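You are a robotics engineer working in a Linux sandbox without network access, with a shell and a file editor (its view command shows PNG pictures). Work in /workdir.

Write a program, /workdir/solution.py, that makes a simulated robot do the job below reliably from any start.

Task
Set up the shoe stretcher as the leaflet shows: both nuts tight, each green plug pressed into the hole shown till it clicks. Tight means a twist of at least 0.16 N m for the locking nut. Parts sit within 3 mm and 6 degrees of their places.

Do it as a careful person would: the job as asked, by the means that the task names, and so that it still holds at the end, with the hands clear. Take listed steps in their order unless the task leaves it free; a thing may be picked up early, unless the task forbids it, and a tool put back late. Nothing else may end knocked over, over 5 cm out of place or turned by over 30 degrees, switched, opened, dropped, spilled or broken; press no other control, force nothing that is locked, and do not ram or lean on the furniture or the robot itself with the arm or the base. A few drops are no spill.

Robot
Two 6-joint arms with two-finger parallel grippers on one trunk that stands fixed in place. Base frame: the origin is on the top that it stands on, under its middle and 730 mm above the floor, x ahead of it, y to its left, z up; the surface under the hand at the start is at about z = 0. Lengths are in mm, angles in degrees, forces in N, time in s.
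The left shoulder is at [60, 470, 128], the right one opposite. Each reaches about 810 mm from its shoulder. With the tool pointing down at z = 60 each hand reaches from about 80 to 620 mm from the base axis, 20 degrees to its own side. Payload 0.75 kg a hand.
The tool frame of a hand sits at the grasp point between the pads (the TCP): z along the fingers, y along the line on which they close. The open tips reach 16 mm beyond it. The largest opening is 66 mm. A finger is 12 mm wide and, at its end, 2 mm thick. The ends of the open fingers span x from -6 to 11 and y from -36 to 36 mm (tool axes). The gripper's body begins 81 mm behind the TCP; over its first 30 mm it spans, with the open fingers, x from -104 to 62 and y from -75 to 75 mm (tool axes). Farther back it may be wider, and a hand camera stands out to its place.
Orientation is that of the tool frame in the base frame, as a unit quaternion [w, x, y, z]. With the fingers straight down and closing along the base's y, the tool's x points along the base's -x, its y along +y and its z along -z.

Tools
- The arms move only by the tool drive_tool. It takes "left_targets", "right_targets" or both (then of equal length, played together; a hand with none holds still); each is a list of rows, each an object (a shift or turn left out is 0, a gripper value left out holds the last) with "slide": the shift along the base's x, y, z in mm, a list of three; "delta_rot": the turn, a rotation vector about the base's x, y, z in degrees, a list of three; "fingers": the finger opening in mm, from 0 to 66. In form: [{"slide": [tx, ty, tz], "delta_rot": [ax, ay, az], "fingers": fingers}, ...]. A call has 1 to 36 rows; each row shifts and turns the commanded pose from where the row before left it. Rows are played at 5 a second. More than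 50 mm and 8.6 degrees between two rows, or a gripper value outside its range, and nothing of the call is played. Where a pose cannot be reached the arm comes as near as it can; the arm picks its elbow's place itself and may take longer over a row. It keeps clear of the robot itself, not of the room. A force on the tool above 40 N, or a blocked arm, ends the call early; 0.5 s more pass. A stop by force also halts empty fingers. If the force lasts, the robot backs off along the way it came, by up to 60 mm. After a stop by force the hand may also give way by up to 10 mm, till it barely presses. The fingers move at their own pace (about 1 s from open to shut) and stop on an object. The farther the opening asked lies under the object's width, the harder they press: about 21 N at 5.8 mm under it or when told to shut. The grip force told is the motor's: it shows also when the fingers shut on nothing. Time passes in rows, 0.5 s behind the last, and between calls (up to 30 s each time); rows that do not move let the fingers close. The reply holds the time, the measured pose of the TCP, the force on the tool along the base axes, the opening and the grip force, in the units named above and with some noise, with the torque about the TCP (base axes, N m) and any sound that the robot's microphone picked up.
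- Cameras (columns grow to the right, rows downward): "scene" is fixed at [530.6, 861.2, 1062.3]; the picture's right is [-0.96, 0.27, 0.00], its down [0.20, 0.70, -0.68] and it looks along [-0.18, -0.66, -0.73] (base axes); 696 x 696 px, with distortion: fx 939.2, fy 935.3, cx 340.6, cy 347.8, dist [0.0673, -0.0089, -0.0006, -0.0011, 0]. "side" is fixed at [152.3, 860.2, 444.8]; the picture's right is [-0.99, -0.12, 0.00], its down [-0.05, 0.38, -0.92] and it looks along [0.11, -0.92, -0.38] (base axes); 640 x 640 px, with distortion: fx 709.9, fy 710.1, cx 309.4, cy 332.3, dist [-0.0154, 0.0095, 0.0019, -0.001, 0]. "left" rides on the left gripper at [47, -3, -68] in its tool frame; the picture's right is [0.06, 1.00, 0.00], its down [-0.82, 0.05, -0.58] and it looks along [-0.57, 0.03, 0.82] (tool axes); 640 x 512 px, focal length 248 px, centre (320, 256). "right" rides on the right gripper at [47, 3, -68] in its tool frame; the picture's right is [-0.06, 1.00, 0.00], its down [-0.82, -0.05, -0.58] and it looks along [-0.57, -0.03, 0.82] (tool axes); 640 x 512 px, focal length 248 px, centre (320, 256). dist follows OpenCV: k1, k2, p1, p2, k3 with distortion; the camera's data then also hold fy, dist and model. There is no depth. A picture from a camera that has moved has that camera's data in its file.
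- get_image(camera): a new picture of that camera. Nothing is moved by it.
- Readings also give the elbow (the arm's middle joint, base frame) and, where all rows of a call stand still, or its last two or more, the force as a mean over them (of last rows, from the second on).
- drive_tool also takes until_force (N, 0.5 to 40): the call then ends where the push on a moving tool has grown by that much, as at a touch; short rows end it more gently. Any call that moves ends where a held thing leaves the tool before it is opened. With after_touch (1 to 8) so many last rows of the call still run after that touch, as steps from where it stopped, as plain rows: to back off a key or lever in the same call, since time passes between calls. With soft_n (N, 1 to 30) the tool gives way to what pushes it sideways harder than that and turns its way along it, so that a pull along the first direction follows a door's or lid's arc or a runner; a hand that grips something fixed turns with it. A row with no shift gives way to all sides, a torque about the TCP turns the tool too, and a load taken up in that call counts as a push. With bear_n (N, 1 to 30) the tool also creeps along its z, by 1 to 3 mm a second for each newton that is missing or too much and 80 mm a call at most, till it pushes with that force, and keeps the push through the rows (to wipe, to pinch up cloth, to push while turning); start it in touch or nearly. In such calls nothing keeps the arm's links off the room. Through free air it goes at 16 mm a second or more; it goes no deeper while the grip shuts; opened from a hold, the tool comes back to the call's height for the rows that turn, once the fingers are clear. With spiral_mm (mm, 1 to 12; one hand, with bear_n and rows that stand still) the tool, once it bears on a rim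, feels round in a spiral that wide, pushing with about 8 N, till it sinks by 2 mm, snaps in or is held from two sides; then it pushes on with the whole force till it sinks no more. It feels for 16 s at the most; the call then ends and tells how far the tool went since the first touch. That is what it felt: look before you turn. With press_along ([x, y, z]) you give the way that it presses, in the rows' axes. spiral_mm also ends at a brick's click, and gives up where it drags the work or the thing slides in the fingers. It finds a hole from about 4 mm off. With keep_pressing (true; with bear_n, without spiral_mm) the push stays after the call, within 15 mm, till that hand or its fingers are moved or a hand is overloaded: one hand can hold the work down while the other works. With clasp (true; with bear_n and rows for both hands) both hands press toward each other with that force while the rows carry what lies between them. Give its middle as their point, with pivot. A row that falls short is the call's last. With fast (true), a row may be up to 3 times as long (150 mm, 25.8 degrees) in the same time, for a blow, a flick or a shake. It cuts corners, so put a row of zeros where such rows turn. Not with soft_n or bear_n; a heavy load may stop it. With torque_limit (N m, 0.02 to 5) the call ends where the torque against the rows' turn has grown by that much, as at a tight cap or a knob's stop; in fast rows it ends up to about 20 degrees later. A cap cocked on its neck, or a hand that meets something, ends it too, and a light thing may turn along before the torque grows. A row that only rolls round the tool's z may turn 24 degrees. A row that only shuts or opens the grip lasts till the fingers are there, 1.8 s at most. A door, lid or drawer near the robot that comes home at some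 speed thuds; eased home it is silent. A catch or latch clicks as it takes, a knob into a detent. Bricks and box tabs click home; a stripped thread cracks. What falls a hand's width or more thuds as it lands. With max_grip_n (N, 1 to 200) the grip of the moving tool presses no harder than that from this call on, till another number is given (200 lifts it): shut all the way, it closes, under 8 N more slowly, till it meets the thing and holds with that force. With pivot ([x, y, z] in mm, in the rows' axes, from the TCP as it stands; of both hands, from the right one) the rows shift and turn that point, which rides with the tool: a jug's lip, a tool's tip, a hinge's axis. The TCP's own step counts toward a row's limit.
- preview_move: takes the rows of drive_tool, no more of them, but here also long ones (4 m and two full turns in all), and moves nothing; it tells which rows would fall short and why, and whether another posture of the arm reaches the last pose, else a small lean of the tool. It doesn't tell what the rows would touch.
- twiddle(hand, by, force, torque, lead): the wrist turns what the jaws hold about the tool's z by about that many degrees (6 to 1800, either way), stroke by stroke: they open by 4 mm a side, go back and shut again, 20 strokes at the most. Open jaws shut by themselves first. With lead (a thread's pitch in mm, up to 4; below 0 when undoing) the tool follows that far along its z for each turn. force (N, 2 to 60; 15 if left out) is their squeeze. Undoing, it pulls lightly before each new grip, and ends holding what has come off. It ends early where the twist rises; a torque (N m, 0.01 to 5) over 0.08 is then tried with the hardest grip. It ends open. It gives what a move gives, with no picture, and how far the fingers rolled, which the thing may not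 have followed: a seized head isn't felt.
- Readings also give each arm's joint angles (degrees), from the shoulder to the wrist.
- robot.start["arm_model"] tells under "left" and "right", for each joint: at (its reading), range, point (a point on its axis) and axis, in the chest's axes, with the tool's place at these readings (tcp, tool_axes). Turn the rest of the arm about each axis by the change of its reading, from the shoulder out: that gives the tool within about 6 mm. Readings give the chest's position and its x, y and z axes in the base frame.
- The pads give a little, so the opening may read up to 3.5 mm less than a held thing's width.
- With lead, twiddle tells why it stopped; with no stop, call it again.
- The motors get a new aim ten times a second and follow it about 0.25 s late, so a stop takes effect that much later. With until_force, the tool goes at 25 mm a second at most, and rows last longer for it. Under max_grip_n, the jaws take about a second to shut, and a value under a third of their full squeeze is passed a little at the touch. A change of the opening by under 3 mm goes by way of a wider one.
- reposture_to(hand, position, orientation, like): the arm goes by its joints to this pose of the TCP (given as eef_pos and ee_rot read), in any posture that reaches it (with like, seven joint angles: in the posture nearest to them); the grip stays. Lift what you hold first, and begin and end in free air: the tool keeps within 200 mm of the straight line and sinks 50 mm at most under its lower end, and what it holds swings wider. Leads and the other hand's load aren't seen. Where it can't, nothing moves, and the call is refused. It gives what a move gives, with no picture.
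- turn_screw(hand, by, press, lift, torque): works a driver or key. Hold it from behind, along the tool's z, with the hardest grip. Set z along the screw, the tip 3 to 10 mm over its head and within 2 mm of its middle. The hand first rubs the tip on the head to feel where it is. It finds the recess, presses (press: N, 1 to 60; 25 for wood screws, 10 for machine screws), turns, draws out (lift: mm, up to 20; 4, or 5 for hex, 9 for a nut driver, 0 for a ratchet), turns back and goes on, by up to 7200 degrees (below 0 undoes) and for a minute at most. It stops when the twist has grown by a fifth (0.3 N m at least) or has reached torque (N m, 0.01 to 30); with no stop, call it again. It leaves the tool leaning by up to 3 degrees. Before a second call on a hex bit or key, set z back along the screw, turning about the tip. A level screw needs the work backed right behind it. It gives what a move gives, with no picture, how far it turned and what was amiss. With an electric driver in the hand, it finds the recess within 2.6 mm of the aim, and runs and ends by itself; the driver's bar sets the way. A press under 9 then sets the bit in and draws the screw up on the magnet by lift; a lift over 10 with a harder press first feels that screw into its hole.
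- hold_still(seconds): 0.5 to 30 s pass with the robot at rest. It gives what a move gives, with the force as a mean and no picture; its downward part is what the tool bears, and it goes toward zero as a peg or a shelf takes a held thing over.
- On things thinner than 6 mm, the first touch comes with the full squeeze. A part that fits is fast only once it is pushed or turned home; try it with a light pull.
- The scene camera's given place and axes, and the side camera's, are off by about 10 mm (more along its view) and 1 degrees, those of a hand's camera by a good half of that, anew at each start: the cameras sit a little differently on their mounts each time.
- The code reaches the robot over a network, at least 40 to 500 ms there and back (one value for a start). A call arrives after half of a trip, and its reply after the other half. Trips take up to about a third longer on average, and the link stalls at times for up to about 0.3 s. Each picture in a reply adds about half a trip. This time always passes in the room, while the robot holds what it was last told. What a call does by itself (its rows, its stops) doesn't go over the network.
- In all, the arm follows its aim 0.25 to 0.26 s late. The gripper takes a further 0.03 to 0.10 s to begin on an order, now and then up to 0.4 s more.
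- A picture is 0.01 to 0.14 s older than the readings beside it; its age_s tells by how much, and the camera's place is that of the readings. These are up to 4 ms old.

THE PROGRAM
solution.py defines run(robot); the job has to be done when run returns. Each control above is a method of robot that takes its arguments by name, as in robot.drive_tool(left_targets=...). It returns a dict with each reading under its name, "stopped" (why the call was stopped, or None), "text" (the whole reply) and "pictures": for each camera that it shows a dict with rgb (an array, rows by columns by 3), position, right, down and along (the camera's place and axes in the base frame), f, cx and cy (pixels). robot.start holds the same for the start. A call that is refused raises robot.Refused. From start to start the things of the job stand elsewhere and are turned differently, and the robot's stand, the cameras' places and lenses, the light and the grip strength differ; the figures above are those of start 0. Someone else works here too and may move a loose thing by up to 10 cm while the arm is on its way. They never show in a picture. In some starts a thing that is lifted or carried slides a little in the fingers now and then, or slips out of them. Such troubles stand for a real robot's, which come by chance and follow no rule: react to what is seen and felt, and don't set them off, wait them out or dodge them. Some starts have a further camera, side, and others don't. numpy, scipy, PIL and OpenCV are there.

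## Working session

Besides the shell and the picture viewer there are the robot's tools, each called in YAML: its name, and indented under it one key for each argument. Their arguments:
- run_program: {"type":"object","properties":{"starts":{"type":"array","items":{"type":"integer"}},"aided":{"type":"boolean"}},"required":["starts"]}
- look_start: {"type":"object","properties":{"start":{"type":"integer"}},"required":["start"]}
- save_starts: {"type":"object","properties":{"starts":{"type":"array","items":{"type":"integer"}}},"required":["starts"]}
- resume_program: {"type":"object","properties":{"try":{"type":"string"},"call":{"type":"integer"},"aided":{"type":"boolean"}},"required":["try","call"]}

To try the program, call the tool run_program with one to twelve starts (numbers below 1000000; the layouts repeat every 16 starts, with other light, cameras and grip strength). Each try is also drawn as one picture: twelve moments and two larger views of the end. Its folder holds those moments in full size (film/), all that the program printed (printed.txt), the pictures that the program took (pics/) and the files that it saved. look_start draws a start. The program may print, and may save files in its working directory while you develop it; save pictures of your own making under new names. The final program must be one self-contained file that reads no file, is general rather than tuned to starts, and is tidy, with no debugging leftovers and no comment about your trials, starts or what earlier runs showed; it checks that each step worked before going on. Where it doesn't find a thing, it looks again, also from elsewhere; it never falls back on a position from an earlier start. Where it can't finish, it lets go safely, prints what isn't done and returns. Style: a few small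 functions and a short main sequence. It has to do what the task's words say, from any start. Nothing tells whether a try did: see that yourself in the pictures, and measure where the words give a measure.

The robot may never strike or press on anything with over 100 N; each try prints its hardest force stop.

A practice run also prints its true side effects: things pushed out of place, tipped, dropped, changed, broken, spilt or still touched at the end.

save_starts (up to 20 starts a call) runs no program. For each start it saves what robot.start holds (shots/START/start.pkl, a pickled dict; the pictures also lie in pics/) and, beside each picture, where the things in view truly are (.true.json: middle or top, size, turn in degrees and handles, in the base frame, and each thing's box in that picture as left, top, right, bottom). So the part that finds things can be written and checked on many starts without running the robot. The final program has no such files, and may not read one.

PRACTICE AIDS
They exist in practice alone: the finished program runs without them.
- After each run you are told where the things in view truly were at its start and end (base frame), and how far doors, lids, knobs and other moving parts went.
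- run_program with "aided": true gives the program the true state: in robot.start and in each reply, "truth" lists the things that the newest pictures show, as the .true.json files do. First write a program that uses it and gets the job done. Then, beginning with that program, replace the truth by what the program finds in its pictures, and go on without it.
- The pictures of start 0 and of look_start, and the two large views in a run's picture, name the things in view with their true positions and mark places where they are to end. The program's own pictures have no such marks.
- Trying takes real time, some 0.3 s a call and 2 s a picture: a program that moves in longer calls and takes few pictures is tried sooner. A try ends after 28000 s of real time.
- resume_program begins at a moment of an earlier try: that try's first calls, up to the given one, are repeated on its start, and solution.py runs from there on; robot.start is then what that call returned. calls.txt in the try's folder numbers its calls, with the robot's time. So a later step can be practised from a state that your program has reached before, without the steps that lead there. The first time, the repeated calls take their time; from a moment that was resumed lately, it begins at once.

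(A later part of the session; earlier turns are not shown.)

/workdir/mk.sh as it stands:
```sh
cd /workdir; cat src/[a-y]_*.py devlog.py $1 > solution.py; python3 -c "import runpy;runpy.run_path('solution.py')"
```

```bash
cd /workdir && cat src/g_plan.py src/i_main.py devlog.py dv.py exp.py; cat sm.sh dl.sh
```

```text
# ---------------------------------------------------------------- choosing arms, grasps and places to regrasp

REGRASP = 7


def plate(x0, x1, half, z):
    return [(x, y, z) for x in np.linspace(x0, x1, 4) for y in np.linspace(-half, half, int(half / 8) + 2)]


FINGER = np.vstack([FINGER_EDGE, along_edges([Solid(FINGER_PIECES[0])], 6), *FINGER_PIECES[1:]])
HAND_BODY = np.vstack([plate(-30, 30, 75, -81), plate(-91, -54, 22, -85), plate(-111, -105, 22, -105), plate(30, 62, 10, -62),
                       circle(45, -170, 10), circle(45, -240, 10)])


def hand_points(opening):
    return np.vstack([(FINGER + [0, opening / 2, 0]) * [1, side, 1] for side in (1, -1)] + [HAND_BODY])


def disc(radius):
    return cv2.getStructuringElement(cv2.MORPH_ELLIPSE, (radius + 1, radius + 1))


class Terrain:
    """The heights of the furniture, the leaflet, the robot's own feet and the parts."""
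    MARGINS = (0, 2, 4, 8, 14)

    def __init__(self, things, base):
        x, y = np.moveaxis(GRID, -1, 0)
        heights = np.maximum(FLOOR, np.minimum(1.4 * (x - 168), 280) * (x > 188) * (abs(y - 30) < 290)).astype(np.float32)
        for place, radius, top in (((0, 0, 0), 50, 900), ((60, 470, 0), 85, 170), ((60, -470, 0), 85, 170)):
            heights[np.linalg.norm(GRID - apply(base, place)[:2], axis=-1) < radius] = top
        for thing in things:
            points = apply(thing.pose, thing.kind.skin)
            layers = np.zeros_like(heights)
            for level in np.linspace(points[:, 2].min(), points[:, 2].max() - 2, 12):
                cells = np.transpose(cells_of(points[points[:, 2] >= level])[::-1]).astype(np.int32)
                cv2.fillConvexPoly(layers, cv2.convexHull(cells), level + 2)
            heights = np.maximum(heights, layers)
        self.heights = [cv2.dilate(heights, disc(margin)) for margin in self.MARGINS]

    def room(self, points):
        """About how far each point is from everything, up to the widest margin."""
        cells = cells_of(points)
        return np.max([np.minimum(points[..., 2] - heights[cells], margin) for heights, margin in zip(self.heights, self.MARGINS)], 0)

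    def level_spots(self, radius):
        """In each strip of the table, the middle of the widest level area, if it has at least this radius."""
        level = cv2.morphologyEx(self.heights[0], cv2.MORPH_GRADIENT, disc(2)) == 0
        free = 2 * cv2.distanceTransform(level.astype(np.uint8), cv2.DIST_L2, 3)
        free = np.minimum(free, radius + 25) * (abs(GRID[..., 0] + 55) < 185) * (self.heights[0] < 20) - abs(GRID[..., 0]) / 100
        strips = [free * (abs(GRID[..., 1] - y) < 35) for y in range(-350, 351, 70)]
        return [GRID.reshape(-1, 2)[strip.argmax()] for strip in strips if strip.max() > radius]


def strain(arm, tools, opening, terrain, elbow, rise=0):
    """How awkward each of the tool's poses is, counting the way in along the fingers and a rise from it.

    The arm is steadier with its elbow bent by at least so much. What is out of reach or would touch is infinite."""
    shape, tools = tools.shape[:-2], tools.reshape(-1, 4, 4)
    costs = np.full(len(tools), np.inf)
    index = np.flatnonzero((tools[:, 2, 2] < -0.55) & (abs(tools[:, 2, 1]) < 0.4))
    for way in (shift(z=rise) @ tools, tools @ shift(z=-40), tools) if len(index) else ():
        angles = arm.angles_for(way[index])
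        inside = (angles > [-150, -95, 28, -120, 22, -163]) & (angles < [150, 64, 165, 120, 120, 163])
        index, angles = index[inside.all(1)], angles[inside.all(1)]
        if not len(index):
            break
    if len(index):
        points = hand_points(opening)
        room = terrain.room(apply(tools[index], points)) + np.interp(points[:, 2], [-80, -30, 10], [-3, 1, 3])
        lean, list_ = np.degrees(np.arccos(np.minimum(-tools[index, 2, 2], 1))), np.degrees(tools[index, 2, 1])
        shortfalls = [(elbow - angles[:, 2]) / 14, (40 - angles[:, 4]) / 12, lean / 28, abs(list_) / 8, abs(angles[:, 5]) / 300]
        costs[index] = (np.maximum(shortfalls, 0) ** 2).sum(0) + (np.maximum(10 - room, 0) ** 2).sum(1) / 150
        costs[index[room.min(1) < 3.5]] = np.inf
    return costs.reshape(shape)


def grasps_of(kind):
    """The tool's poses in the part's frame: a row for each way to hold it, with the turns that its symmetry allows."""
    ways = itertools.product([0], np.arange(-180, 180, 7.5)) if kind.round else itertools.product((0, 180), range(-40, 41, 5))
    holds = np.array([turn(Z, yaw) @ turn(Y, lean) @ DOWN @ shift(-3.5, 0, kind.overlap - 16.3) for yaw, lean in ways])
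    turns = np.array([turn(Z, angle) for angle in (range(0, 360, 15) if kind.round else [0])])
    return shift(*kind.pinch) @ turns @ holds[:, None]


def least_strain(arms, tools, opening, terrain, elbow, extra=0):
    """The arm that best takes one of the tool's poses, and how awkward each of them is for it."""
    costs = [strain(arm, tools, opening, terrain, elbow) + extra for arm in arms]
    return min(zip(arms, costs), key=lambda choice: choice[1].min())


class Goal:
    """Where a part belongs: in the bed's frame, or in that of the part at another goal. On its way down it meets
    the first edge `clear` mm above that place, and is caught `caught` mm above it."""

    def __init__(self, kind, local, clear, caught, anchor=None):
        self.kind, self.local, self.clear, self.caught, self.anchor = kind, local, clear, caught, anchor
        self.thing, self.turned, self.done = None, 0, False

    @property
    def pose(self):
        return self.anchor.thing.pose @ self.local if self.anchor else self.local

    def holds(self, thing):
        off = twist_of(inv(self.pose) @ thing.pose)
        if self.kind.round:
            return np.linalg.norm(off[:2]) < 3 and -10 < off[2] < 6.5 and angle_between(thing.pose[:3, 2], self.pose[:3, 2]) < 15
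        return np.linalg.norm(off[:2]) < 2.7 and abs(off[2]) < 2.7 and np.linalg.norm(off[3:]) < 4


def plan(arms, thing, goal, others):
    """The next move that brings a part nearer to its goal: the arm, the grasp, and where to put the part.
    It is set down on the way where it must change hands or be turned over."""
    kind, terrain, grasps = thing.kind, Terrain(others, arms[0].base), grasps_of(thing.kind)

    def costs_at(T, opening, elbow, rise=0):
        return np.array([strain(arm, T @ grasps, opening, terrain, elbow, rise) for arm in arms])

    lean = np.degrees(np.arctan2(grasps[:, 0, 2, 0], -grasps[:, 0, 2, 2]))
    unhandy = np.where(abs(lean) < (31 if kind.round else 41), ((lean - kind.lean) / 20) ** 2, np.inf)
    here = costs_at(thing.pose, kind.opening, 45)
    places, costs = [goal.pose], [costs_at(shift(z=6) @ goal.pose, kind.width + 7, 62, goal.clear) + unhandy[:, None]]
    if (here.min(2) + costs[0].min(2)).min() > REGRASP:
        ways = [(Z, 0), (-Z, 0)] + [(X, yaw) for yaw in range(0, 360, 45)] if kind.round else [(Z, yaw) for yaw in range(0, 360, 30)]
        places += [kind.resting(*way, spot) for spot in terrain.level_spots(kind.size / 2 + 12) for way in ways]
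        costs += [costs_at(T, kind.opening, 50) for T in places[1:]]
    each = np.min(costs, 3)
    onward = np.r_[0, np.full(len(places) - 1, np.inf)]
    for _ in range(3):
        holding = (each + onward[:, None, None]).min(0)
        onward[1:] = (each[1:] + holding).min((1, 2)) + REGRASP
    totals = here.min(2) + each + onward[:, None, None]
    if np.isfinite(totals.min()):
        place, arm, way = np.unravel_index(totals.argmin(), totals.shape)
        grasp = grasps[way, here[arm, way].argmin()]
        PLANNED[:] = [totals.min(), here[arm, way].min(), each[place, arm, way], lean[way]]  #D
        target = copy.copy(goal) if place == 0 else Goal(kind, places[place], 2, 0)
        target.local = target.local @ grasps[way, costs[place][arm, way].argmin()] @ inv(grasp)
        return arms[arm], grasp, target
PLANNED = []  #D


# ---------------------------------------------------------------- the job

def leaflet():
    """The goals in the leaflet's order: heel blocks, nuts, toe blocks, plugs."""
    stations = ((72, PALE_BLOCKS), (-72, DARK_BLOCKS))
    heels = [Goal(blocks[0], shift(95, y, 40), 54, 32) for y, blocks in stations]
    nuts = [Goal(NUTS, shift(95, y, 87), 7, 2.5) for y, _ in stations]
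    toes, plugs = [], []
    for y, blocks in stations:
        for kind, length, bulge in ((blocks[1], 140, -np.sign(y)), (blocks[2], 120, np.sign(y))):
            toes.append(Goal(kind, shift(10, y + 9 * bulge, 40), 8, 3))
            plugs.append(Goal(PLUGS, shift(*toe_holes(length, bulge)[int(bulge > 0)]) @ shift(z=-7), 7, 3.5, toes[-1]))
    return heels + nuts[::-1] + toes + plugs[::-1]


def bring(bench, thing, goal):
    """Carry the part one move nearer to its goal. Returns it as it is seen afterwards."""
    move = plan(bench.arms, thing, goal, [other for other in bench.things if other is not thing])
    if not move:
        raise Trouble(f"the {goal.kind.name} cannot be gripped")
    arm, grasp, target = move
    note("  move t%.0f" % arm.reply["time_s"], goal.kind.name, arm.name, np.round(PLANNED, 1), thing.middle.round(), "->", target.pose[:3, 3].round(), "tilt %.0f" % thing.tilt)  #D
    pick(bench, arm, thing, grasp)
    seat(bench, arm, target)
    return release(bench, arm, target)


def achieve(bench, goal, goals):
    """Bring a part to the goal and make it fast there, finding it anew whenever it is not where it was."""
    for _ in range(14):
        goal.thing = None
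        try:
            loose = [thing for thing in bench.things if thing.kind is goal.kind and all(thing is not g.thing for g in goals)]
            if bench.lost is not None or not loose:
                bench.survey([[goal.kind]])
                continue
            thing = max(loose, key=lambda thing: (goal.holds(thing), thing.middle[1] * goal.pose[1, 3]))
            if goal.kind.round and not goal.holds(thing):
                thing = bench.inspect(thing)
            if not goal.holds(thing):
                thing = bring(bench, thing, goal)
            if goal.holds(thing):
                goal.thing = thing
                if goal.kind.round:
                    checkpoint(bench, goals, goals.index(goal))  #D
                    (tighten if goal.kind is NUTS else press)(bench, goal)
                return True
        except Trouble as trouble:
            note("  TROUBLE", trouble)  #D
            with contextlib.suppress(Trouble):
                recover(bench)
    return False


def run(robot):
    robot = Spy(robot)  #D
    if RESUME and robot.start["time_s"] > 1:  #D
        return dev_resume(robot)  #D
    bench, goals = Bench(robot), leaflet()
    bench.calibrate()
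    bench.survey(FAMILIES)
    dev_work(bench, goals, 0)


import os, pickle, time, traceback
np.set_printoptions(precision=2, suppress=True, linewidth=200)
PARTS={'long pale':(140,-1),'short pale':(120,1),'long dark':(140,1),'short dark':(120,-1)}
SPY=[];NPIC=[0]
def note(*a):
    print(*a,file=open('log.txt','a'))
def looked(arm,picture,fit,before):
    NPIC[0]+=1
    moving=abs(arm.angles-arm.before_picture).max()
    if fit.support<.6 or moving>.3 or np.linalg.norm(difference(before,picture.camera)[:3])>3: note('      look#%d %s sup %.2f n %d'%(NPIC[0],arm.name,fit.support,fit.count),difference(before,picture.camera).round(1),'moving %.2f'%moving)
    pickle.dump(dict(n=NPIC[0],hand=arm.name,gain=arm.gain,camera=picture.camera,mount=arm.mount,opening=arm.opening,tool=arm.tool,angles=arm.angles,held=arm.held and (arm.held.kind.name,arm.held.pose),truth=SPY[0].truth,bed=SPY[0].bed,call=SPY[0].n,images=SPY[0].images,support=fit.support),open('looks.pkl','ab'))
def truth_bed(truth):
    t=[t for t in truth if 'bed' in t['name']]
    return shift(t[0]['centre'][0],t[0]['centre'][1],0)@turn(Z,t[0]['yaw']+90) if t else None
def versus(thing):
    S=SPY[0]
    if not S.truth: return ''
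    P=apply(thing.pose,thing.kind.skin);c=apply(thing.pose,(thing.kind.skin.min(0)+thing.kind.skin.max(0))/2)
    C=[(apply(inv(S.bed),t['centre'])-c,t) for t in S.truth if thing.kind.name in t['name']]
    if not C: return '| unseen'
    d,t=min(C,key=lambda x:np.linalg.norm(x[0]))
    return '| true %s t%d'%(d.round(1),t['tilt'])+(' y%d'%t['yaw'] if 'plug' not in t['name'] else '')
def tell(pre,old,new):
    note(pre,'#%d %s sup %.2f at %s t%.0f d %s'%(NPIC[0],new.kind.name,new.support,new.pose[:3,3].round(1),new.tilt,(difference(old.pose,new.pose) if not new.kind.round else new.middle-old.middle).round(1)),versus(new))
def tell_held(arm,picture,goal,held):
    T=picture.camera@inv(arm.mount)@held.pose
    note('    #%d held sup %.2f d %s off %s'%(NPIC[0],held.support,difference(arm.held.pose,held.pose).round(1),difference(goal.pose,T).round(1)),versus(Thing(held.kind,T)))
def state(a):
    r=a.reply;return 'open %.1f grip %.1f F %s'%(a.opening,r[a.name+'_grasp_force'],np.array(r[a.name+'_force']))
class Spy:
    def __init__(m,robot):
        m.r=robot;m.start=robot.start;m.Refused=robot.Refused;m.truth=robot.start.get('truth');m.n=0;m.t=0;m.images=0;m.bed=m.truth and truth_bed(m.truth);SPY[:]=[m]
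    def __getattr__(m,name):
        def call(**k):
            m.n+=1
            try: r=getattr(m.r,name)(**k)
            except m.Refused as e: note('   REFUSED',name,e);raise
            m.t=r.get('time_s',m.t)
            if m.t>CAP or os.path.exists('/workdir/STOP'): raise TimeoutError('dev cap')
            if name=='get_image':
                m.truth=r.get('truth');m.images+=1
                if m.truth and truth_bed(m.truth) is not None: m.bed=truth_bed(m.truth)
            else:
                extra=' | '.join(l for l in r['text'].split('\n') if l.strip() and not l.startswith(('left_','right_','time_s','chest','left joints allow','right joints allow','stops so far')))
                if extra: note('   [%d %s t%.0f] %s'%(m.n,name,r.get('time_s',0),extra[:200]))
            return r
        return call

CAP=2300;RESUME=None;UNTIL=99
def checkpoint(bench,goals,k):
    th=lambda t:(t.kind.name,t.pose,t.support)
    d=dict(arms=[{a:b for a,b in vars(arm).items() if a not in('robot','chain','held')} for arm in bench.arms],things=[th(t) for t in bench.things],busy=bench.arms.index(bench.busy),bed=bench.landmarks is BED,
           goals=[[i for i,t in enumerate(bench.things) if t is g.thing] for g in goals],k=k,n=SPY[0].n,truthbed=SPY[0].bed)
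    pickle.dump(d,open('check%d.pkl'%SPY[0].n,'wb'));note('CHECK',k,'call',SPY[0].n,'cpu %.0f'%time.process_time())
def dev_resume(robot):
    d=pickle.load(open(RESUME,'rb'));K={k.name:k for f in FAMILIES for k in f};bench=Bench.__new__(Bench);bench.arms=[];robot.n=d['n'];robot.bed=d['truthbed']
    for a in d['arms']:
        arm=Arm.__new__(Arm);vars(arm).update(a,robot=robot,chain=Chain(a['side']),held=None);bench.arms.append(arm)
    bench.things=[Thing(K[n],T,s) for n,T,s in d['things']];bench.busy=bench.arms[d['busy']];bench.lost=None;bench.landmarks=BED if d['bed'] else BED+BOARD;goals=leaflet()
    for g,i in zip(goals,d['goals']): g.thing=bench.things[i[0]] if i else None
    dev_work(bench,goals,d['k'])
def dev_work(bench,goals,first):
    for k,goal in list(enumerate(goals))[first:UNTIL]:
        checkpoint(bench,goals,k)
        done = achieve(bench, goal, goals)
        note("GOAL", goal.kind.name, done, "t%.0f" % SPY[0].t)
        if not done:
            print("not done:", goal.kind.name);break
    bench.park(bench.busy)
import os
os.environ['OPENBLAS_NUM_THREADS']='1'
import glob,pickle,json,time,sys
for _f in sorted(glob.glob('/workdir/src/[a-y]_*.py')): exec(compile(open(_f).read(),_f,'exec'))
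from mont import mont
np.set_printoptions(precision=2, suppress=True, linewidth=200)
def camT(p): return pose(Rotation.from_matrix(np.array([p['right'],p['down'],p['along']],float).T).as_matrix(),p['position'])
def toolT(r,h):
    q=r[h+'_ee_rot'];return pose(Rotation.from_quat([*q[1:],q[0]]).as_matrix(),r[h+'_eef_pos'])
def loadpic(f):
    d=json.load(open(f+'.json'));d['rgb']=cv2.imread(f+'.png')[...,::-1];return d
def draw(pic,items,s=1.0,pad=20,crop=False,gamma=.75):
    """items: (shape, seen_as[, screens])"""
    U=[pic.pixels(apply(it[1],outline(pic,it[0],it[1],it[2] if len(it)>2 else (),3000)[0])) for it in items]
    im=(255*np.clip(pic.rgb[...,::-1]/255,0,1)**gamma).astype('u1');x0=y0=0
    if crop is not False:
        A=np.vstack(U) if crop is True else np.array(crop)
        if len(A):
            c=(A.min(0)+A.max(0))/2;r=int(min((A.max(0)-A.min(0)).max()/2+pad,255));x0,y0=np.clip(c-r,0,pic.size-2*r).astype(int);im=im[y0:y0+2*r,x0:x0+2*r]
    if s>20: s=s/im.shape[1]
    c=cv2.resize(im,None,fx=s,fy=s,interpolation=cv2.INTER_CUBIC)
    for k,uv in enumerate(U):
        for p in (uv-[x0,y0]+.5)*s-.5: cv2.circle(c,tuple(np.round(p*8).astype(int)),5,[(255,0,255),(255,255,0),(0,0,255),(0,255,255)][k%4],-1,cv2.LINE_AA,3)
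    return c
def views(run,s):
    out=[]
    for v in pickle.load(open(f'/workdir/runs/{run:03d}_start{s}/log.pkl','rb')):
        if 'rgb' not in v: continue
        p=Picture(dict(rgb=v['rgb'],f=247.7,cx=320,cy=256),v.get('gain',1.0));p.camera=v['camera'];p.fingers=np.unpackbits(v['fingers']).reshape(512,640);v['pic']=p;out.append(v)
    return out
def crop(p,centre,r,w=400,gamma=.8):
    c=apply(inv(p.camera),centre);uv=p.pixels(c);k=r/c[2]*p.f;s=w/(2*k)
    M=np.array([[s,0,w/2-s*uv[0]],[0,s,w/2-s*uv[1]]]);im=(255*np.clip(p.rgb[...,::-1]/255,0,1)**gamma).astype('u1')
    return cv2.warpAffine(im,M,(w,w),flags=cv2.INTER_CUBIC)[::-1,::-1].copy()
KINDS={k.name:k for f in FAMILIES for k in f};KINDS['bunion plug']=PLUGS
def looks(run,s):
    out=[];d=f'/workdir/runs/{run:03d}_start{s}';f=open(d+'/looks.pkl','rb');F=sorted((x[:-4] for x in glob.glob(d+'/pics/*.png') if '/000_' not in x),key=lambda x:int(x.split('/')[-1].split('_')[0]))
    while True:
        try: v=pickle.load(f)
        except EOFError: return out
        v['file']=F[v['images']-1];out.append(v)
def lookpic(v):
    p=Picture(loadpic(v['file']),v['gain']);p.camera=v['camera'];p.fingers=p.covered([apply(inv(v['mount']),c) for c in finger_clouds(v['opening'])],3);return p
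def true_pose(t,bed):
    k=KINDS[t['name']];c=(0,0,8) if k is NUTS else (0,0,11) if k is PLUGS else (2.5,0,20) if 'heel' in k.name else (k.middle[0],np.sign(k.middle[1])*18.5,26)
    return inv(bed)@shift(*t['centre'])@turn(Z,t['yaw']+90)@shift(*-np.array(c))
def note(*a): pass
def loadcheck(f):
    d=pickle.load(open(f,'rb'));bench=Bench.__new__(Bench);bench.arms=[]
    for a in d['arms']:
        arm=Arm.__new__(Arm);vars(arm).update(a,robot=None,chain=Chain(a['side']),held=None);arm.mishaps=[];bench.arms.append(arm)
    bench.things=[Thing(KINDS[n],T,s) for n,T,s in d['things']];bench.busy=bench.arms[d['busy']];bench.lost=None;bench.landmarks=BED+BOARD;goals=leaflet()
    for g,i in zip(goals,d['goals']): g.thing=bench.things[i[0]] if i else None
    return bench,goals
def run(robot):
    robot=Spy(robot);out=[]
    arm=Arm(robot,'right',-1);l=Arm(robot,'left',1)
    for a in (arm,l): a.swing_to(hand_at(300,500*a.side,260))
    rng=np.random.default_rng(0)
    for k in range(700):
        if k%2: r=rng.uniform(100,240);th=rng.uniform(0,100);p=np.array([60+r*np.cos(np.radians(th)),-470+r*np.sin(np.radians(th)),rng.uniform(10,120)])
        else: r=rng.uniform(90,220);th=rng.uniform(-80,50);p=np.array([r*np.cos(np.radians(th)),r*np.sin(np.radians(th)),rng.uniform(10,200)])
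        T=shift(*p)@turn(Z,rng.uniform(0,360))@turn(Y,rng.uniform(-40,40))@DOWN
        q=arm.chain.angles(T,12)
        if not ((q > [-150, -95, 28, -120, 22, -163]) & (q < [150, 64, 165, 120, 120, 163])).all(): continue
        qs=np.linspace(arm.aim,q,8);tools=[arm.chain.tool(x) for x in qs]
        rows=[dict(slide=list(s[:3]),delta_rot=list(s[3:])) for s in map(difference,tools,tools[1:])]
        try: t=robot.r.preview_move(right_targets=rows)['text']
        except robot.Refused as e: t='REFUSED '+str(e)
        out.append((T,q,t))
    pickle.dump(out,open('prev.pkl','wb'))
#!/bin/sh
# short summary of a run's log
grep -v "final\|lower \|look#\|spun\|stroke \|steady\|CHECK\| sup \|^    at \|shut \|down \|plug at" $1/log.txt | cut -c1-${2:-150}
#!/bin/sh
# dl.sh run from to : detailed log between two patterns
sed -n "/$2/,/$3/p" runs/$1/log.txt | grep -v "look#.*sup 0.[6-9]\|look#.*sup 1\|CHECK\|final\|spun\|steady" | cut -c1-${4:-150} | awk '/lower/{n++; l=$0; next} {if(n){print l, "(" n ")"; n=0} print}'
```

```bash
cd /workdir && cat src/h_work.py
```

```text
# ---------------------------------------------------------------- moving about and looking

def hand_at(x, y, z, yaw=0, lean=0):
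    """The tool pointing down with its camera toward the robot, then leaning and turned by so many degrees."""
    return shift(x, y, z) @ turn(Z, yaw) @ turn(Y, -lean) @ DOWN


class Bench:
    """The two arms, and the parts as they were last seen."""

    def __init__(self, robot):
        self.arms, self.things, self.busy = [Arm(robot, "left", 1), Arm(robot, "right", -1)], [], None
        self.landmarks, self.lost = BED + BOARD, None

    def terrain(self, without=None):
        return Terrain([thing for thing in self.things if thing is not without], self.arms[0].base)

    def park(self, arm):
        self.travel(arm, arm.base @ hand_at(300, 500 * arm.side, 260))

    def travel(self, arm, goal, opening=None):
        """Rise, cross over at the least height that clears everything, and come down to the goal."""
        if self.busy not in (None, arm):
            self.park(self.busy)
        self.busy, terrain, points = arm, self.terrain(), hand_points(max(arm.opening, opening or 0))
        if arm.held:
            points = np.vstack([points, apply(arm.held.pose, arm.held.kind.skin)])
        near = np.linalg.norm(difference(arm.tool, goal)) < 60
        for level in (0, 72, 90, 112, 140, 180, 230)[0 if near else 1:]:
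            rises = [max(0, level - apply(T, points)[:, 2].min()) for T in (arm.tool, goal)]
            ends = [shift(z=rise) @ T for rise, T in zip(rises, (arm.tool, goal))]
            path = np.array([arm.tool_at(angles, arm.errors) for angles in np.linspace(*arm.angles_for(np.array(ends)), 30)])
            if terrain.room(apply(path, points)).min() > (7 if near else 13):
                break
        stopped = rises[0] > 2 and arm.line(ends[0])
        stopped = stopped or arm.swing_to(ends[1], fingers=opening) or rises[1] > 2 and arm.line(goal)
        if stopped:
            raise Trouble(stopped)

    def look(self, arm, landmarks=None):
        """A picture whose pose is known from the landmarks in it. If the bed has slid on the board, it alone counts."""
        screens = [(thing.kind.body, thing.pose) for thing in self.things]
        if arm.held:
            screens.append((arm.held.kind.body, arm.tool @ arm.held.pose))
        picture = arm.picture()
        before = picture.camera  #D
        fit = first = arm.locate(picture, landmarks or self.landmarks, screens)
        for size in (2, 6):
            if fit.support < 0.5 and fit.count > 40:
                note("      relocate %.2f %d" % (fit.support, fit.count))  #D
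                arm.doubt(size)
                fit = arm.locate(picture, BED, screens)
        if not landmarks and first.support < 0.5 and fit.support > 0.7 and fit.count > 100:
            note("      BED ALONE")  #D
            self.landmarks = BED
        looked(arm, picture, fit, before)  #D
        picture.located = fit.support > 0.5
        return picture

    def view(self, arm, tool):
        self.travel(arm, tool, 66)
        return self.look(arm)

    def calibrate(self):
        """Find the bed with each arm, and learn from it what the arm's readings are worth."""
        for arm in self.arms:
            arm.line(shift(z=max(0, 250 - arm.tool[2, 3])) @ arm.tool, fingers=66)
            arm.swing_to(hand_at(300, 500 * arm.side, 260))
        for arm in self.arms:
            for x, y, yaw in ((300, 110, 0), (340, 60, -30), (260, 200, 30), (300, 110, 60)):
                arm.swing_to(hand_at(x, y * arm.side, 290, yaw * arm.side, -8))
                picture = arm.picture()
                if arm.find_mount(picture) > 0.6 and arm.find_bed(picture):
                    break
            else:
                raise Trouble(f"the {arm.name} hand does not find the bed")
            for x, y, z, yaw, lean in ((-70, 60, 170, 50, 10), (-20, 130, 160, -70, -10), (-20, 170, 170, -170, 10)):
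                arm.swing_to(hand_at(x, y * arm.side, z, yaw * arm.side, lean))
                self.look(arm)
            arm.swing_to(arm.base @ hand_at(300, 500 * arm.side, 260))

    def rounds(self, near):
        """Rounds of viewpoints: over the place where something was last, over the whole table, and from its far side."""
        arms = sorted(self.arms, key=lambda arm: arm is not self.busy)
        if near is not None:
            arm = min(arms, key=lambda arm: np.linalg.norm(apply(arm.base, arm.chain.shoulder) - near))
            yield [(arm, hand_at(min(near[0] + x, 90), near[1], 230, yaw * arm.side, 0)) for x, yaw in ((-20, 0), (20, -150))]
        for points in (((-150, 110, 250, 0, -8), (60, 130, 250, 0, 0), (60, 390, 250, 0, 0), (-130, 370, 250, 0, -8)),
                       ((-130, 140, 200, -150, 0), (110, 200, 210, -150, 10), (110, 430, 200, -150, 0), (-100, 330, 200, -150, 0))):
            yield [(arm, hand_at(x, y * arm.side, z, yaw * arm.side, lean)) for arm in arms for x, y, z, yaw, lean in points]
            arms.reverse()

    def survey(self, families):
        """Look from more and more places, till all parts of the families are known."""
        pictures, near, self.lost = [], self.lost, None
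        for number, viewpoints in enumerate(self.rounds(near)):
            pictures += [self.view(arm, tool) for arm, tool in viewpoints]
            for kinds in families:
                search(kinds, pictures, self.things, toppled=number > 0)
            note("  survey", number, [(t.kind.name, *t.middle.round().tolist(), round(float(t.support), 2)) for t in self.things if any(t.kind in f for f in families)])  #D
            if all(sum(thing.kind is kind for thing in self.things) == kind.count for kinds in families for kind in kinds):
                break

    def replace(self, old, new):
        """Note where a part is now, or forget it if it is not there."""
        self.things = [thing for thing in self.things if thing is not old] + [new] * bool(new.seen)
        tell("   ", old, new)  #D
        if not new.seen:
            self.lost = old.middle
            raise Trouble(f"the {old.kind.name} is not where it was")
        return new

    def refit(self, thing, picture, spread, reaches):
        others = [other for other in self.things if other is not thing]
        return self.replace(thing, thing.fitted([picture], spread, reaches, others))

    def inspect(self, thing):
        """Look closely at a round part from three sides, to tell how it lies."""
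        terrain, ways = self.terrain(thing), list(itertools.product(range(0, 360, 20), (40, 25), (-10, 0, 10, 20)))
        tools = np.array([shift(*thing.middle) @ turn(Z, yaw) @ turn(Y, -slant) @ shift(z=165) @ turn(Y, slant - lean) @ DOWN
                          @ shift(-47, 0, 68) for yaw, slant, lean in ways])
        sights = thing.middle + np.linspace(0.12, 0.8, 12)[:, None] * (apply(tools, [(47, 0, -68)]) - thing.middle)
        extra = 20 * (terrain.room(sights).min(1) < 3) + [(40 - slant) / 4 for _, slant, _ in ways]
        arm, costs = least_strain(self.arms, shift(z=-15) @ tools, 66, terrain, 35, extra)
        yaws, chosen = np.radians([yaw for yaw, _, _ in ways]), []
        while len(chosen) < 3 and np.isfinite(costs.min()):
            chosen.append(costs.argmin())
            costs = costs + 30 * np.maximum(np.cos(yaws - yaws[chosen[-1]]) + 0.3, 0) ** 2
        if not chosen:
            raise Trouble(f"the {thing.kind.name} is out of reach")
        chosen.sort(key=lambda k: arm.angles_for(tools[k])[5] * -np.sign(arm.angles[5]))
        pictures = [self.view(arm, tools[k]) for k in chosen]
        others = [other for other in self.things if other is not thing]
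        return self.replace(thing, way_of_lying(thing.kind, pictures, thing.middle, others))


# ---------------------------------------------------------------- handling the parts

THREAD, STROKE = 2160, 315


def pick(bench, arm, thing, grasp):
    """Grip the part and lift it a little."""
    kind = thing.kind
    bench.travel(arm, thing.pose @ grasp @ shift(z=-45), kind.opening)
    arm.doubt()
    for back in (15, 0):
        before, thing = thing, bench.refit(thing, bench.look(arm), (4, 4, 1, 1.5, 1.5, 4), (12, 7, 4, 2.5))
        if np.linalg.norm(difference(before.pose, thing.pose)) > 10:
            raise Trouble(f"the {kind.name} has moved")
        arm.settle(np.eye(4), thing.pose @ grasp @ shift(z=-back), 1.2 + back / 5)
    note("    at", difference(thing.pose @ grasp, arm.tool).round(1))  #D
    arm.grip(0)
    note("    shut", difference(thing.pose @ grasp, arm.tool).round(1), state(arm))  #D
    if not -4 < arm.opening - kind.width < 2:
        arm.grip(kind.opening)
        raise Trouble(f"the grip missed the {kind.name}")
    bench.things.remove(thing)
    held = inv(arm.tool) @ thing.pose
    arm.held = Thing(kind, shift(y=-apply(held, kind.pinch)[1]) @ held)
    arm.line(shift(z=25) @ arm.tool, 0.5)


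def aim(bench, arm, goal):
    """Look at the held part and at where it is to go. Returns whether both were seen."""
    if arm.opening < arm.held.kind.width - 6:
        raise Trouble(f"the {arm.held.kind.name} slipped out")
    picture = bench.look(arm, BED if goal.caught else None)
    in_hand = copy.copy(picture)
    in_hand.camera = arm.mount
    held = arm.held.fitted([in_hand], (1, 0.5, 1, 1, 2, 1), (5, 3, 2.5))
    held = max(held, arm.held.fitted([in_hand], (3, 1, 3, 2, 6, 2), (14, 8, 4, 2.5)), key=lambda fit: fit.support - 0.03 * (fit is not held))
    tell_held(arm, picture, goal, held)  #D
    if held.seen:
        arm.held = held
    if goal.anchor:
        carried = Thing(held.kind, picture.camera @ inv(arm.mount) @ arm.held.pose)
        block = max((goal.anchor.thing.fitted([picture], spread, reaches, [carried]) for spread, reaches in
                     (((1, 1, 0.3, 0.3, 0.3, 0.7), (4, 2.5)), ((4, 4, 0.3, 0.3, 0.3, 2), (14, 8, 4, 2.5)))), key=lambda fit: fit.support)
        if block.seen:
            goal.anchor.thing = bench.replace(goal.anchor.thing, block)
        return held.seen and block.seen
    return held.seen and (picture.located or not goal.caught)


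def seat(bench, arm, goal):
    """Lower the held part until the goal has caught it; where it meets an edge, lift it and aim again."""
    bench.travel(arm, shift(z=goal.clear + 20) @ goal.pose @ inv(arm.held.pose))
    arm.doubt()
    for offset in ((0, 0), (0, 0), (1, 0), (-1, 0), (0, 1), (0, -1)):
        seen = aim(bench, arm, goal)
        if not arm.settle(arm.held.pose, shift(z=goal.clear + 7) @ goal.pose, 2.5):
            break
        if not (aim(bench, arm, goal) or seen or not goal.caught):
            break
        gap = arm.lower(arm.held.pose, shift(*offset) @ goal.pose, goal.caught, 12)
        note("    peck", offset, "gap %.1f" % gap, state(arm))  #D
        if gap < goal.caught + 1.5 or not goal.caught:
            if not goal.kind.round:
                arm.line(shift(z=-gap) @ arm.tool, 0.25)
                note("    down", difference(goal.pose, arm.tool @ arm.held.pose).round(1), state(arm))  #D
            return
        arm.line(shift(z=goal.clear + 14 - gap) @ arm.tool, 0.4)
    raise Trouble(f"the {goal.kind.name} does not go in")


def release(bench, arm, goal):
    """Let go, draw back, and see where the part has come to rest."""
    kind, arm.held = arm.held.kind, None
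    thing = Thing(kind, goal.pose)
    bench.things.append(thing)
    arm.grip(arm.opening + 9)
    arm.line(arm.tool @ shift(z=-40), 0.5)
    arm.grip(66)
    return bench.refit(thing, bench.look(arm, BED if goal.caught else None), (2, 2, 3, 2, 2, 3), (12, 7, 4, 2.5))


def recover(bench):
    """Bring the busy arm clear, and set down whatever it still holds."""
    arm = bench.busy
    held, arm.held = arm.held, None
    if held and arm.opening > held.kind.width - 6:
        arm.held, terrain = held, bench.terrain()
        places = [held.kind.resting(up, yaw, spot) for spot in terrain.level_spots(held.kind.size / 2 + 12)
                  for up in held.kind.ups[:3 if held.kind.round else 1] for yaw in range(0, 360, 30)]
        costs = strain(arm, np.array(places) @ inv(held.pose), held.kind.opening, terrain, 45)
        goal = Goal(held.kind, places[costs.argmin()], 2, 0)
        seat(bench, arm, goal)
        release(bench, arm, goal)
        return
    if held:
        bench.lost = arm.tool[:3, 3]
    if arm.tool[2, 3] < 150:
        arm.line(arm.tool @ shift(z=-40), 0.5, fingers=max(arm.opening, 20))


def leaning_tools(point, tool_point):
    """Poses that put a point of the tool at a point of the bed, upright or leaning, and their leans."""
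    ways = list(itertools.product(range(0, 360, 15), range(-24, 25, 2)))
    return (np.array([shift(*point) @ hand_at(0, 0, 0, yaw, lean) @ shift(*-np.array(tool_point)) for yaw, lean in ways]),
            np.array([lean for _, lean in ways]))


def stroke(arm, quick):
    """Turn the nut: so far quickly and lightly gripped, and the rest of the way in small steps with the hardest grip.
    Returns whether it has come tight."""
    end = arm.roll + STROKE
    if quick > 20:
        arm.grip(0, 10)
        if abs(arm.opening - NUTS.width) > 4:
            raise Trouble("the grip missed the locking nut")
        arm.spin(quick, 20)
        note("      spun", arm.tool[:3, 3].round(1), "twist %.2f" % arm.twist, state(arm))  #D
    if quick < STROKE / 2:
        arm.grip(0)
        while arm.roll < end - 3:
            arm.spin(3 if arm.twist < 0.15 else 1, 3)
            note("      final", "spin %.1f lag %.1f twist %.2f" % (arm.angles[5], arm.side * (arm.angles - arm.aim)[5], arm.twist), arm.tool[:3, 3].round(1), state(arm))  #D
            if arm.twist > max(0.3, 0.0125 * arm.squeeze):
                return True
    return False


def tighten(bench, goal):
    """Run the nut down its thread stroke by stroke, until it is tight."""
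    tools, leans = leaning_tools(apply(goal.pose, (0, 0, 12)), (0, 0, 12))
    arm, costs = least_strain(bench.arms, shift(z=-6) @ tools, NUTS.opening, bench.terrain(goal.thing), 30, (leans / 3) ** 2)
    tool = tools[costs.argmin()]
    tool = tool @ turn(Z, arm.side * arm.angles_for(tool)[5] - 160)
    note("  tighten", arm.name, "lean", leans[costs.argmin()], arm.angles_for(tool).round())  #D
    for roll in (170, 0):
        bench.travel(arm, tool @ shift(z=-30) @ turn(Z, roll), NUTS.opening)
        arm.doubt()
        bench.look(arm, BED)
    axis = inv(from_twist(arm.errors[12:18]))
    arm.settle(axis, tool, 3)
    for _ in range(12):
        arm.steady(axis, shift(z=-7 * min(goal.turned / THREAD, 1)) @ tool)
        note("    stroke", round(goal.turned))  #D
        start = arm.roll
        try:
            tight = stroke(arm, min(THREAD - 40 - goal.turned, STROKE))
        finally:
            goal.turned += arm.roll - start
            arm.grip(NUTS.opening)
        if tight:
            note("    turned", round(goal.turned))  #D
            arm.line(arm.tool @ shift(z=-35))
            nut = Thing(NUTS, shift(z=-5) @ goal.pose).fitted([bench.look(arm, BED)], (0.5, 0.5, 3, 1, 1, 1), (8, 4, 2.5))
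            tell("   ", goal.thing, nut)  #D
            if nut.pose[2, 3] < goal.pose[2, 3] - 3.5:
                return
            break
        arm.spin(arm.side * arm.aim[5] - 160, 23.5)
        bench.look(arm, BED)
    raise Trouble("the locking nut does not come tight")


def press(bench, goal):
    """Press the plug home with the nearly shut fingertips."""
    tips = shift(3.5, 0, 16.3)
    for _ in range(3):
        tools, leans = leaning_tools(apply(goal.pose, (0, 0, 21.3)), tips[:3, 3])
        arm, costs = least_strain(bench.arms, tools, 6, bench.terrain(goal.thing), 55, (leans / 6) ** 2)
        tool = tools[costs.argmin()]
        bench.travel(arm, shift(z=30) @ tool, 50)
        picture = bench.look(arm, BED)
        goal.anchor.thing = bench.refit(goal.anchor.thing, picture, (1, 1, 0.5, 0.4, 0.4, 0.7), (4, 2.5))
        goal.thing = bench.refit(goal.thing, picture, (1.5, 1.5, 2, 2, 2, 1), (7, 4, 2.5))
        top = pose(tool[:3, :3], apply(goal.pose, (0, 0, 21.3)))
        arm.grip(6)
        arm.settle(tips, shift(z=10) @ top, 2.5)
        snaps = arm.snaps
        home = arm.lower(tips, top, -6, 28) < 0.5 or arm.snaps > snaps
        note("    pressed", arm.snaps - snaps, state(arm))  #D
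        arm.line(shift(z=30) @ arm.tool, 0.5)
        arm.grip(50)
        goal.thing = bench.refit(goal.thing, bench.look(arm, BED), (1.5, 1.5, 2, 2, 2, 1), (7, 4, 2.5))
        note("    plug at", twist_of(inv(goal.pose) @ goal.thing.pose).round(1)[:3])  #D
        if home:
            return
    raise Trouble("the plug does not click")
```

```bash
cd /workdir; ls runs | tail -20; df -h . | tail -1; free -m
```

```text
015_start30
015_start31
016_start18
016_start26
017_start32
018_start34
018_start36
018_start42
018_start44
019_start44
020_start44
021_start48
021_start49
021_start50
021_start51
021_start52
021_start53
021_start54
021_start55
022_start49
/dev/vda        252G  4.0G   78G   5% /
               total        used        free      shared  buff/cache   available
Mem:            3987         337        3658          13         220        3649
Swap:              0           0           0
```

```bash
cd /workdir && echo "CAP=2600" > exp.py && sh mk.sh exp.py; grep -n -B8 -A6 "left the tool" runs/021_start*/log.txt | cut -c1-230 | head -40; grep -c TROUBLE runs/021_start*/log.txt; grep -h TROUBLE runs/021_start*/log.txt | sort | uniq -c | sort -rn; ls runs/021_start54/*.pkl; sh sm.sh runs/021_start54 200 | head -20
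```

```text
runs/021_start52/log.txt-297-    #70 short pale toe block sup 1.01 at [ 9.9 81.1 40.8] t0 d [-0.1  0.1  0.8  0.5 -0.  -0. ] | true [ 0.1 -0.9 -0.8] t0 y-90
runs/021_start52/log.txt-298-GOAL short pale toe block True t783
runs/021_start52/log.txt-299-CHECK 6 call 512 cpu 56
runs/021_start52/log.txt-300-  move t678 long dark toe block right [ 0.  0.  0. -0.] [  95. -178.   37.] -> [ 10. -63.  40.] tilt 0
runs/021_start52/log.txt-301-    #71 long dark toe block sup 1.03 at [ 165.8 -192.2   12.7] t0 d [-0.  -0.7  1.8 -0.3 -0.5 -0.2] | true [ 0.5  1.  -0.2] t0 y-86
runs/021_start52/log.txt-302-    #72 long dark toe block sup 1.02 at [ 165.8 -192.5   12.3] t0 d [ 0.  -0.3 -0.4 -0.2  0.   0.1] | true [0.5 1.2 0.2] t0 y-86
runs/021_start52/log.txt-303-    at [-0.6  0.4  0.2 -0.  -0.  -0. ]
runs/021_start52/log.txt-304-    shut [-2.  -0.9 -1.8 -0.3  0.5  0.1] open 36.1 grip 32.9 F [-4.5 -1.2  1.9]
runs/021_start52/log.txt:305:   [525 drive_tool t804] stopped in row 6 (right hand): the held thing left the tool; the commanded pose is now the measured one
runs/021_start52/log.txt:306:  TROUBLE stopped in row 6 (right hand): the held thing left the tool; the commanded pose is now the measured one
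runs/021_start52/log.txt-307-      look#74 right sup 0.94 n 300 [-0.2  1.2  0.6 -0.1 -0.1  0.1] moving 0.46
runs/021_start52/log.txt-308-  survey 0 [('long dark toe block', 84.0, -179.0, 37.0, 0.95)]
runs/021_start52/log.txt-309-  move t813 long dark toe block right [ 0.  0.  0. -0.] [  84. -179.   37.] -> [ 10. -63.  40.] tilt 1
runs/021_start52/log.txt-310-    #75 long dark toe block sup 0.00 at [ 153.9 -191.7   10.4] t1 d [-1.4 -1.8 -0.3 -0.1  0.1 -1.2] | true [-45.8 -14.2   1. ] t0 y-86
runs/021_start52/log.txt-311-  TROUBLE the long dark toe block is not where it was
runs/021_start52/log.txt-312-      look#77 right sup 0.95 n 303 [-0.1  1.   0.1 -0.1 -0.1  0.1] moving 0.32
runs/021_start48/log.txt:2
runs/021_start49/log.txt:15
runs/021_start50/log.txt:0
runs/021_start51/log.txt:2
runs/021_start52/log.txt:2
runs/021_start53/log.txt:12
runs/021_start54/log.txt:13
runs/021_start55/log.txt:1
     14   TROUBLE out of reach
     12   TROUBLE the pale heel block cannot be gripped
      4   TROUBLE stopped in row 3 (right hand): the arm was blocked; the commanded pose is now the measured one
      3   TROUBLE the plug is not where it was
      3   TROUBLE stopped in row 4 (right hand): the arm was blocked; the commanded pose is now the measured one
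      2   TROUBLE the pale heel block is not where it was
      2   TROUBLE stopped in row 4 (right hand): the arm was blocked (forearm on something outside); the commanded pose is now the measured one
      1   TROUBLE the plug does not go in
      1   TROUBLE the long pale toe block is not where it was
      1   TROUBLE the long dark toe block is not where it was
      1   TROUBLE the locking nut is not where it was
      1   TROUBLE the locking nut does not go in
      1   TROUBLE stopped in row 7 (right hand): the arm was blocked; the commanded pose is now the measured one
      1   TROUBLE stopped in row 6 (right hand): the held thing left the tool; the commanded pose is now the measured one
runs/021_start54/check41.pkl
runs/021_start54/looks.pkl
  survey 0 [('dark heel block', 62.0, -355.0, 32.0, 0.84), ('long dark toe block', 30.0, -188.0, 38.0, 1.05), ('short dark toe block', 105.0, -272.0, 37.0, 0.96), ('short pale toe block', 40.0, 268.0,
  move t80 pale heel block left [ 0.5  0.1  0.4 -5. ] [ 62. 355.  32.] -> [95. 72. 40.] tilt 1
  TROUBLE the pale heel block is not where it was
  survey 0 [('pale heel block', -14.0, 372.0, 31.0, 0.94)]
  TROUBLE the pale heel block cannot be gripped
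  TROUBLE the pale heel block cannot be gripped
  TROUBLE the pale heel block cannot be gripped
  TROUBLE the pale heel block cannot be gripped
  TROUBLE the pale heel block cannot be gripped
  TROUBLE the pale heel block cannot be gripped
  TROUBLE the pale heel block cannot be gripped
  TROUBLE the pale heel block cannot be gripped
  TROUBLE the pale heel block cannot be gripped
  TROUBLE the pale heel block cannot be gripped
  TROUBLE the pale heel block cannot be gripped
  TROUBLE the pale heel block cannot be gripped
GOAL pale heel block False t140
```

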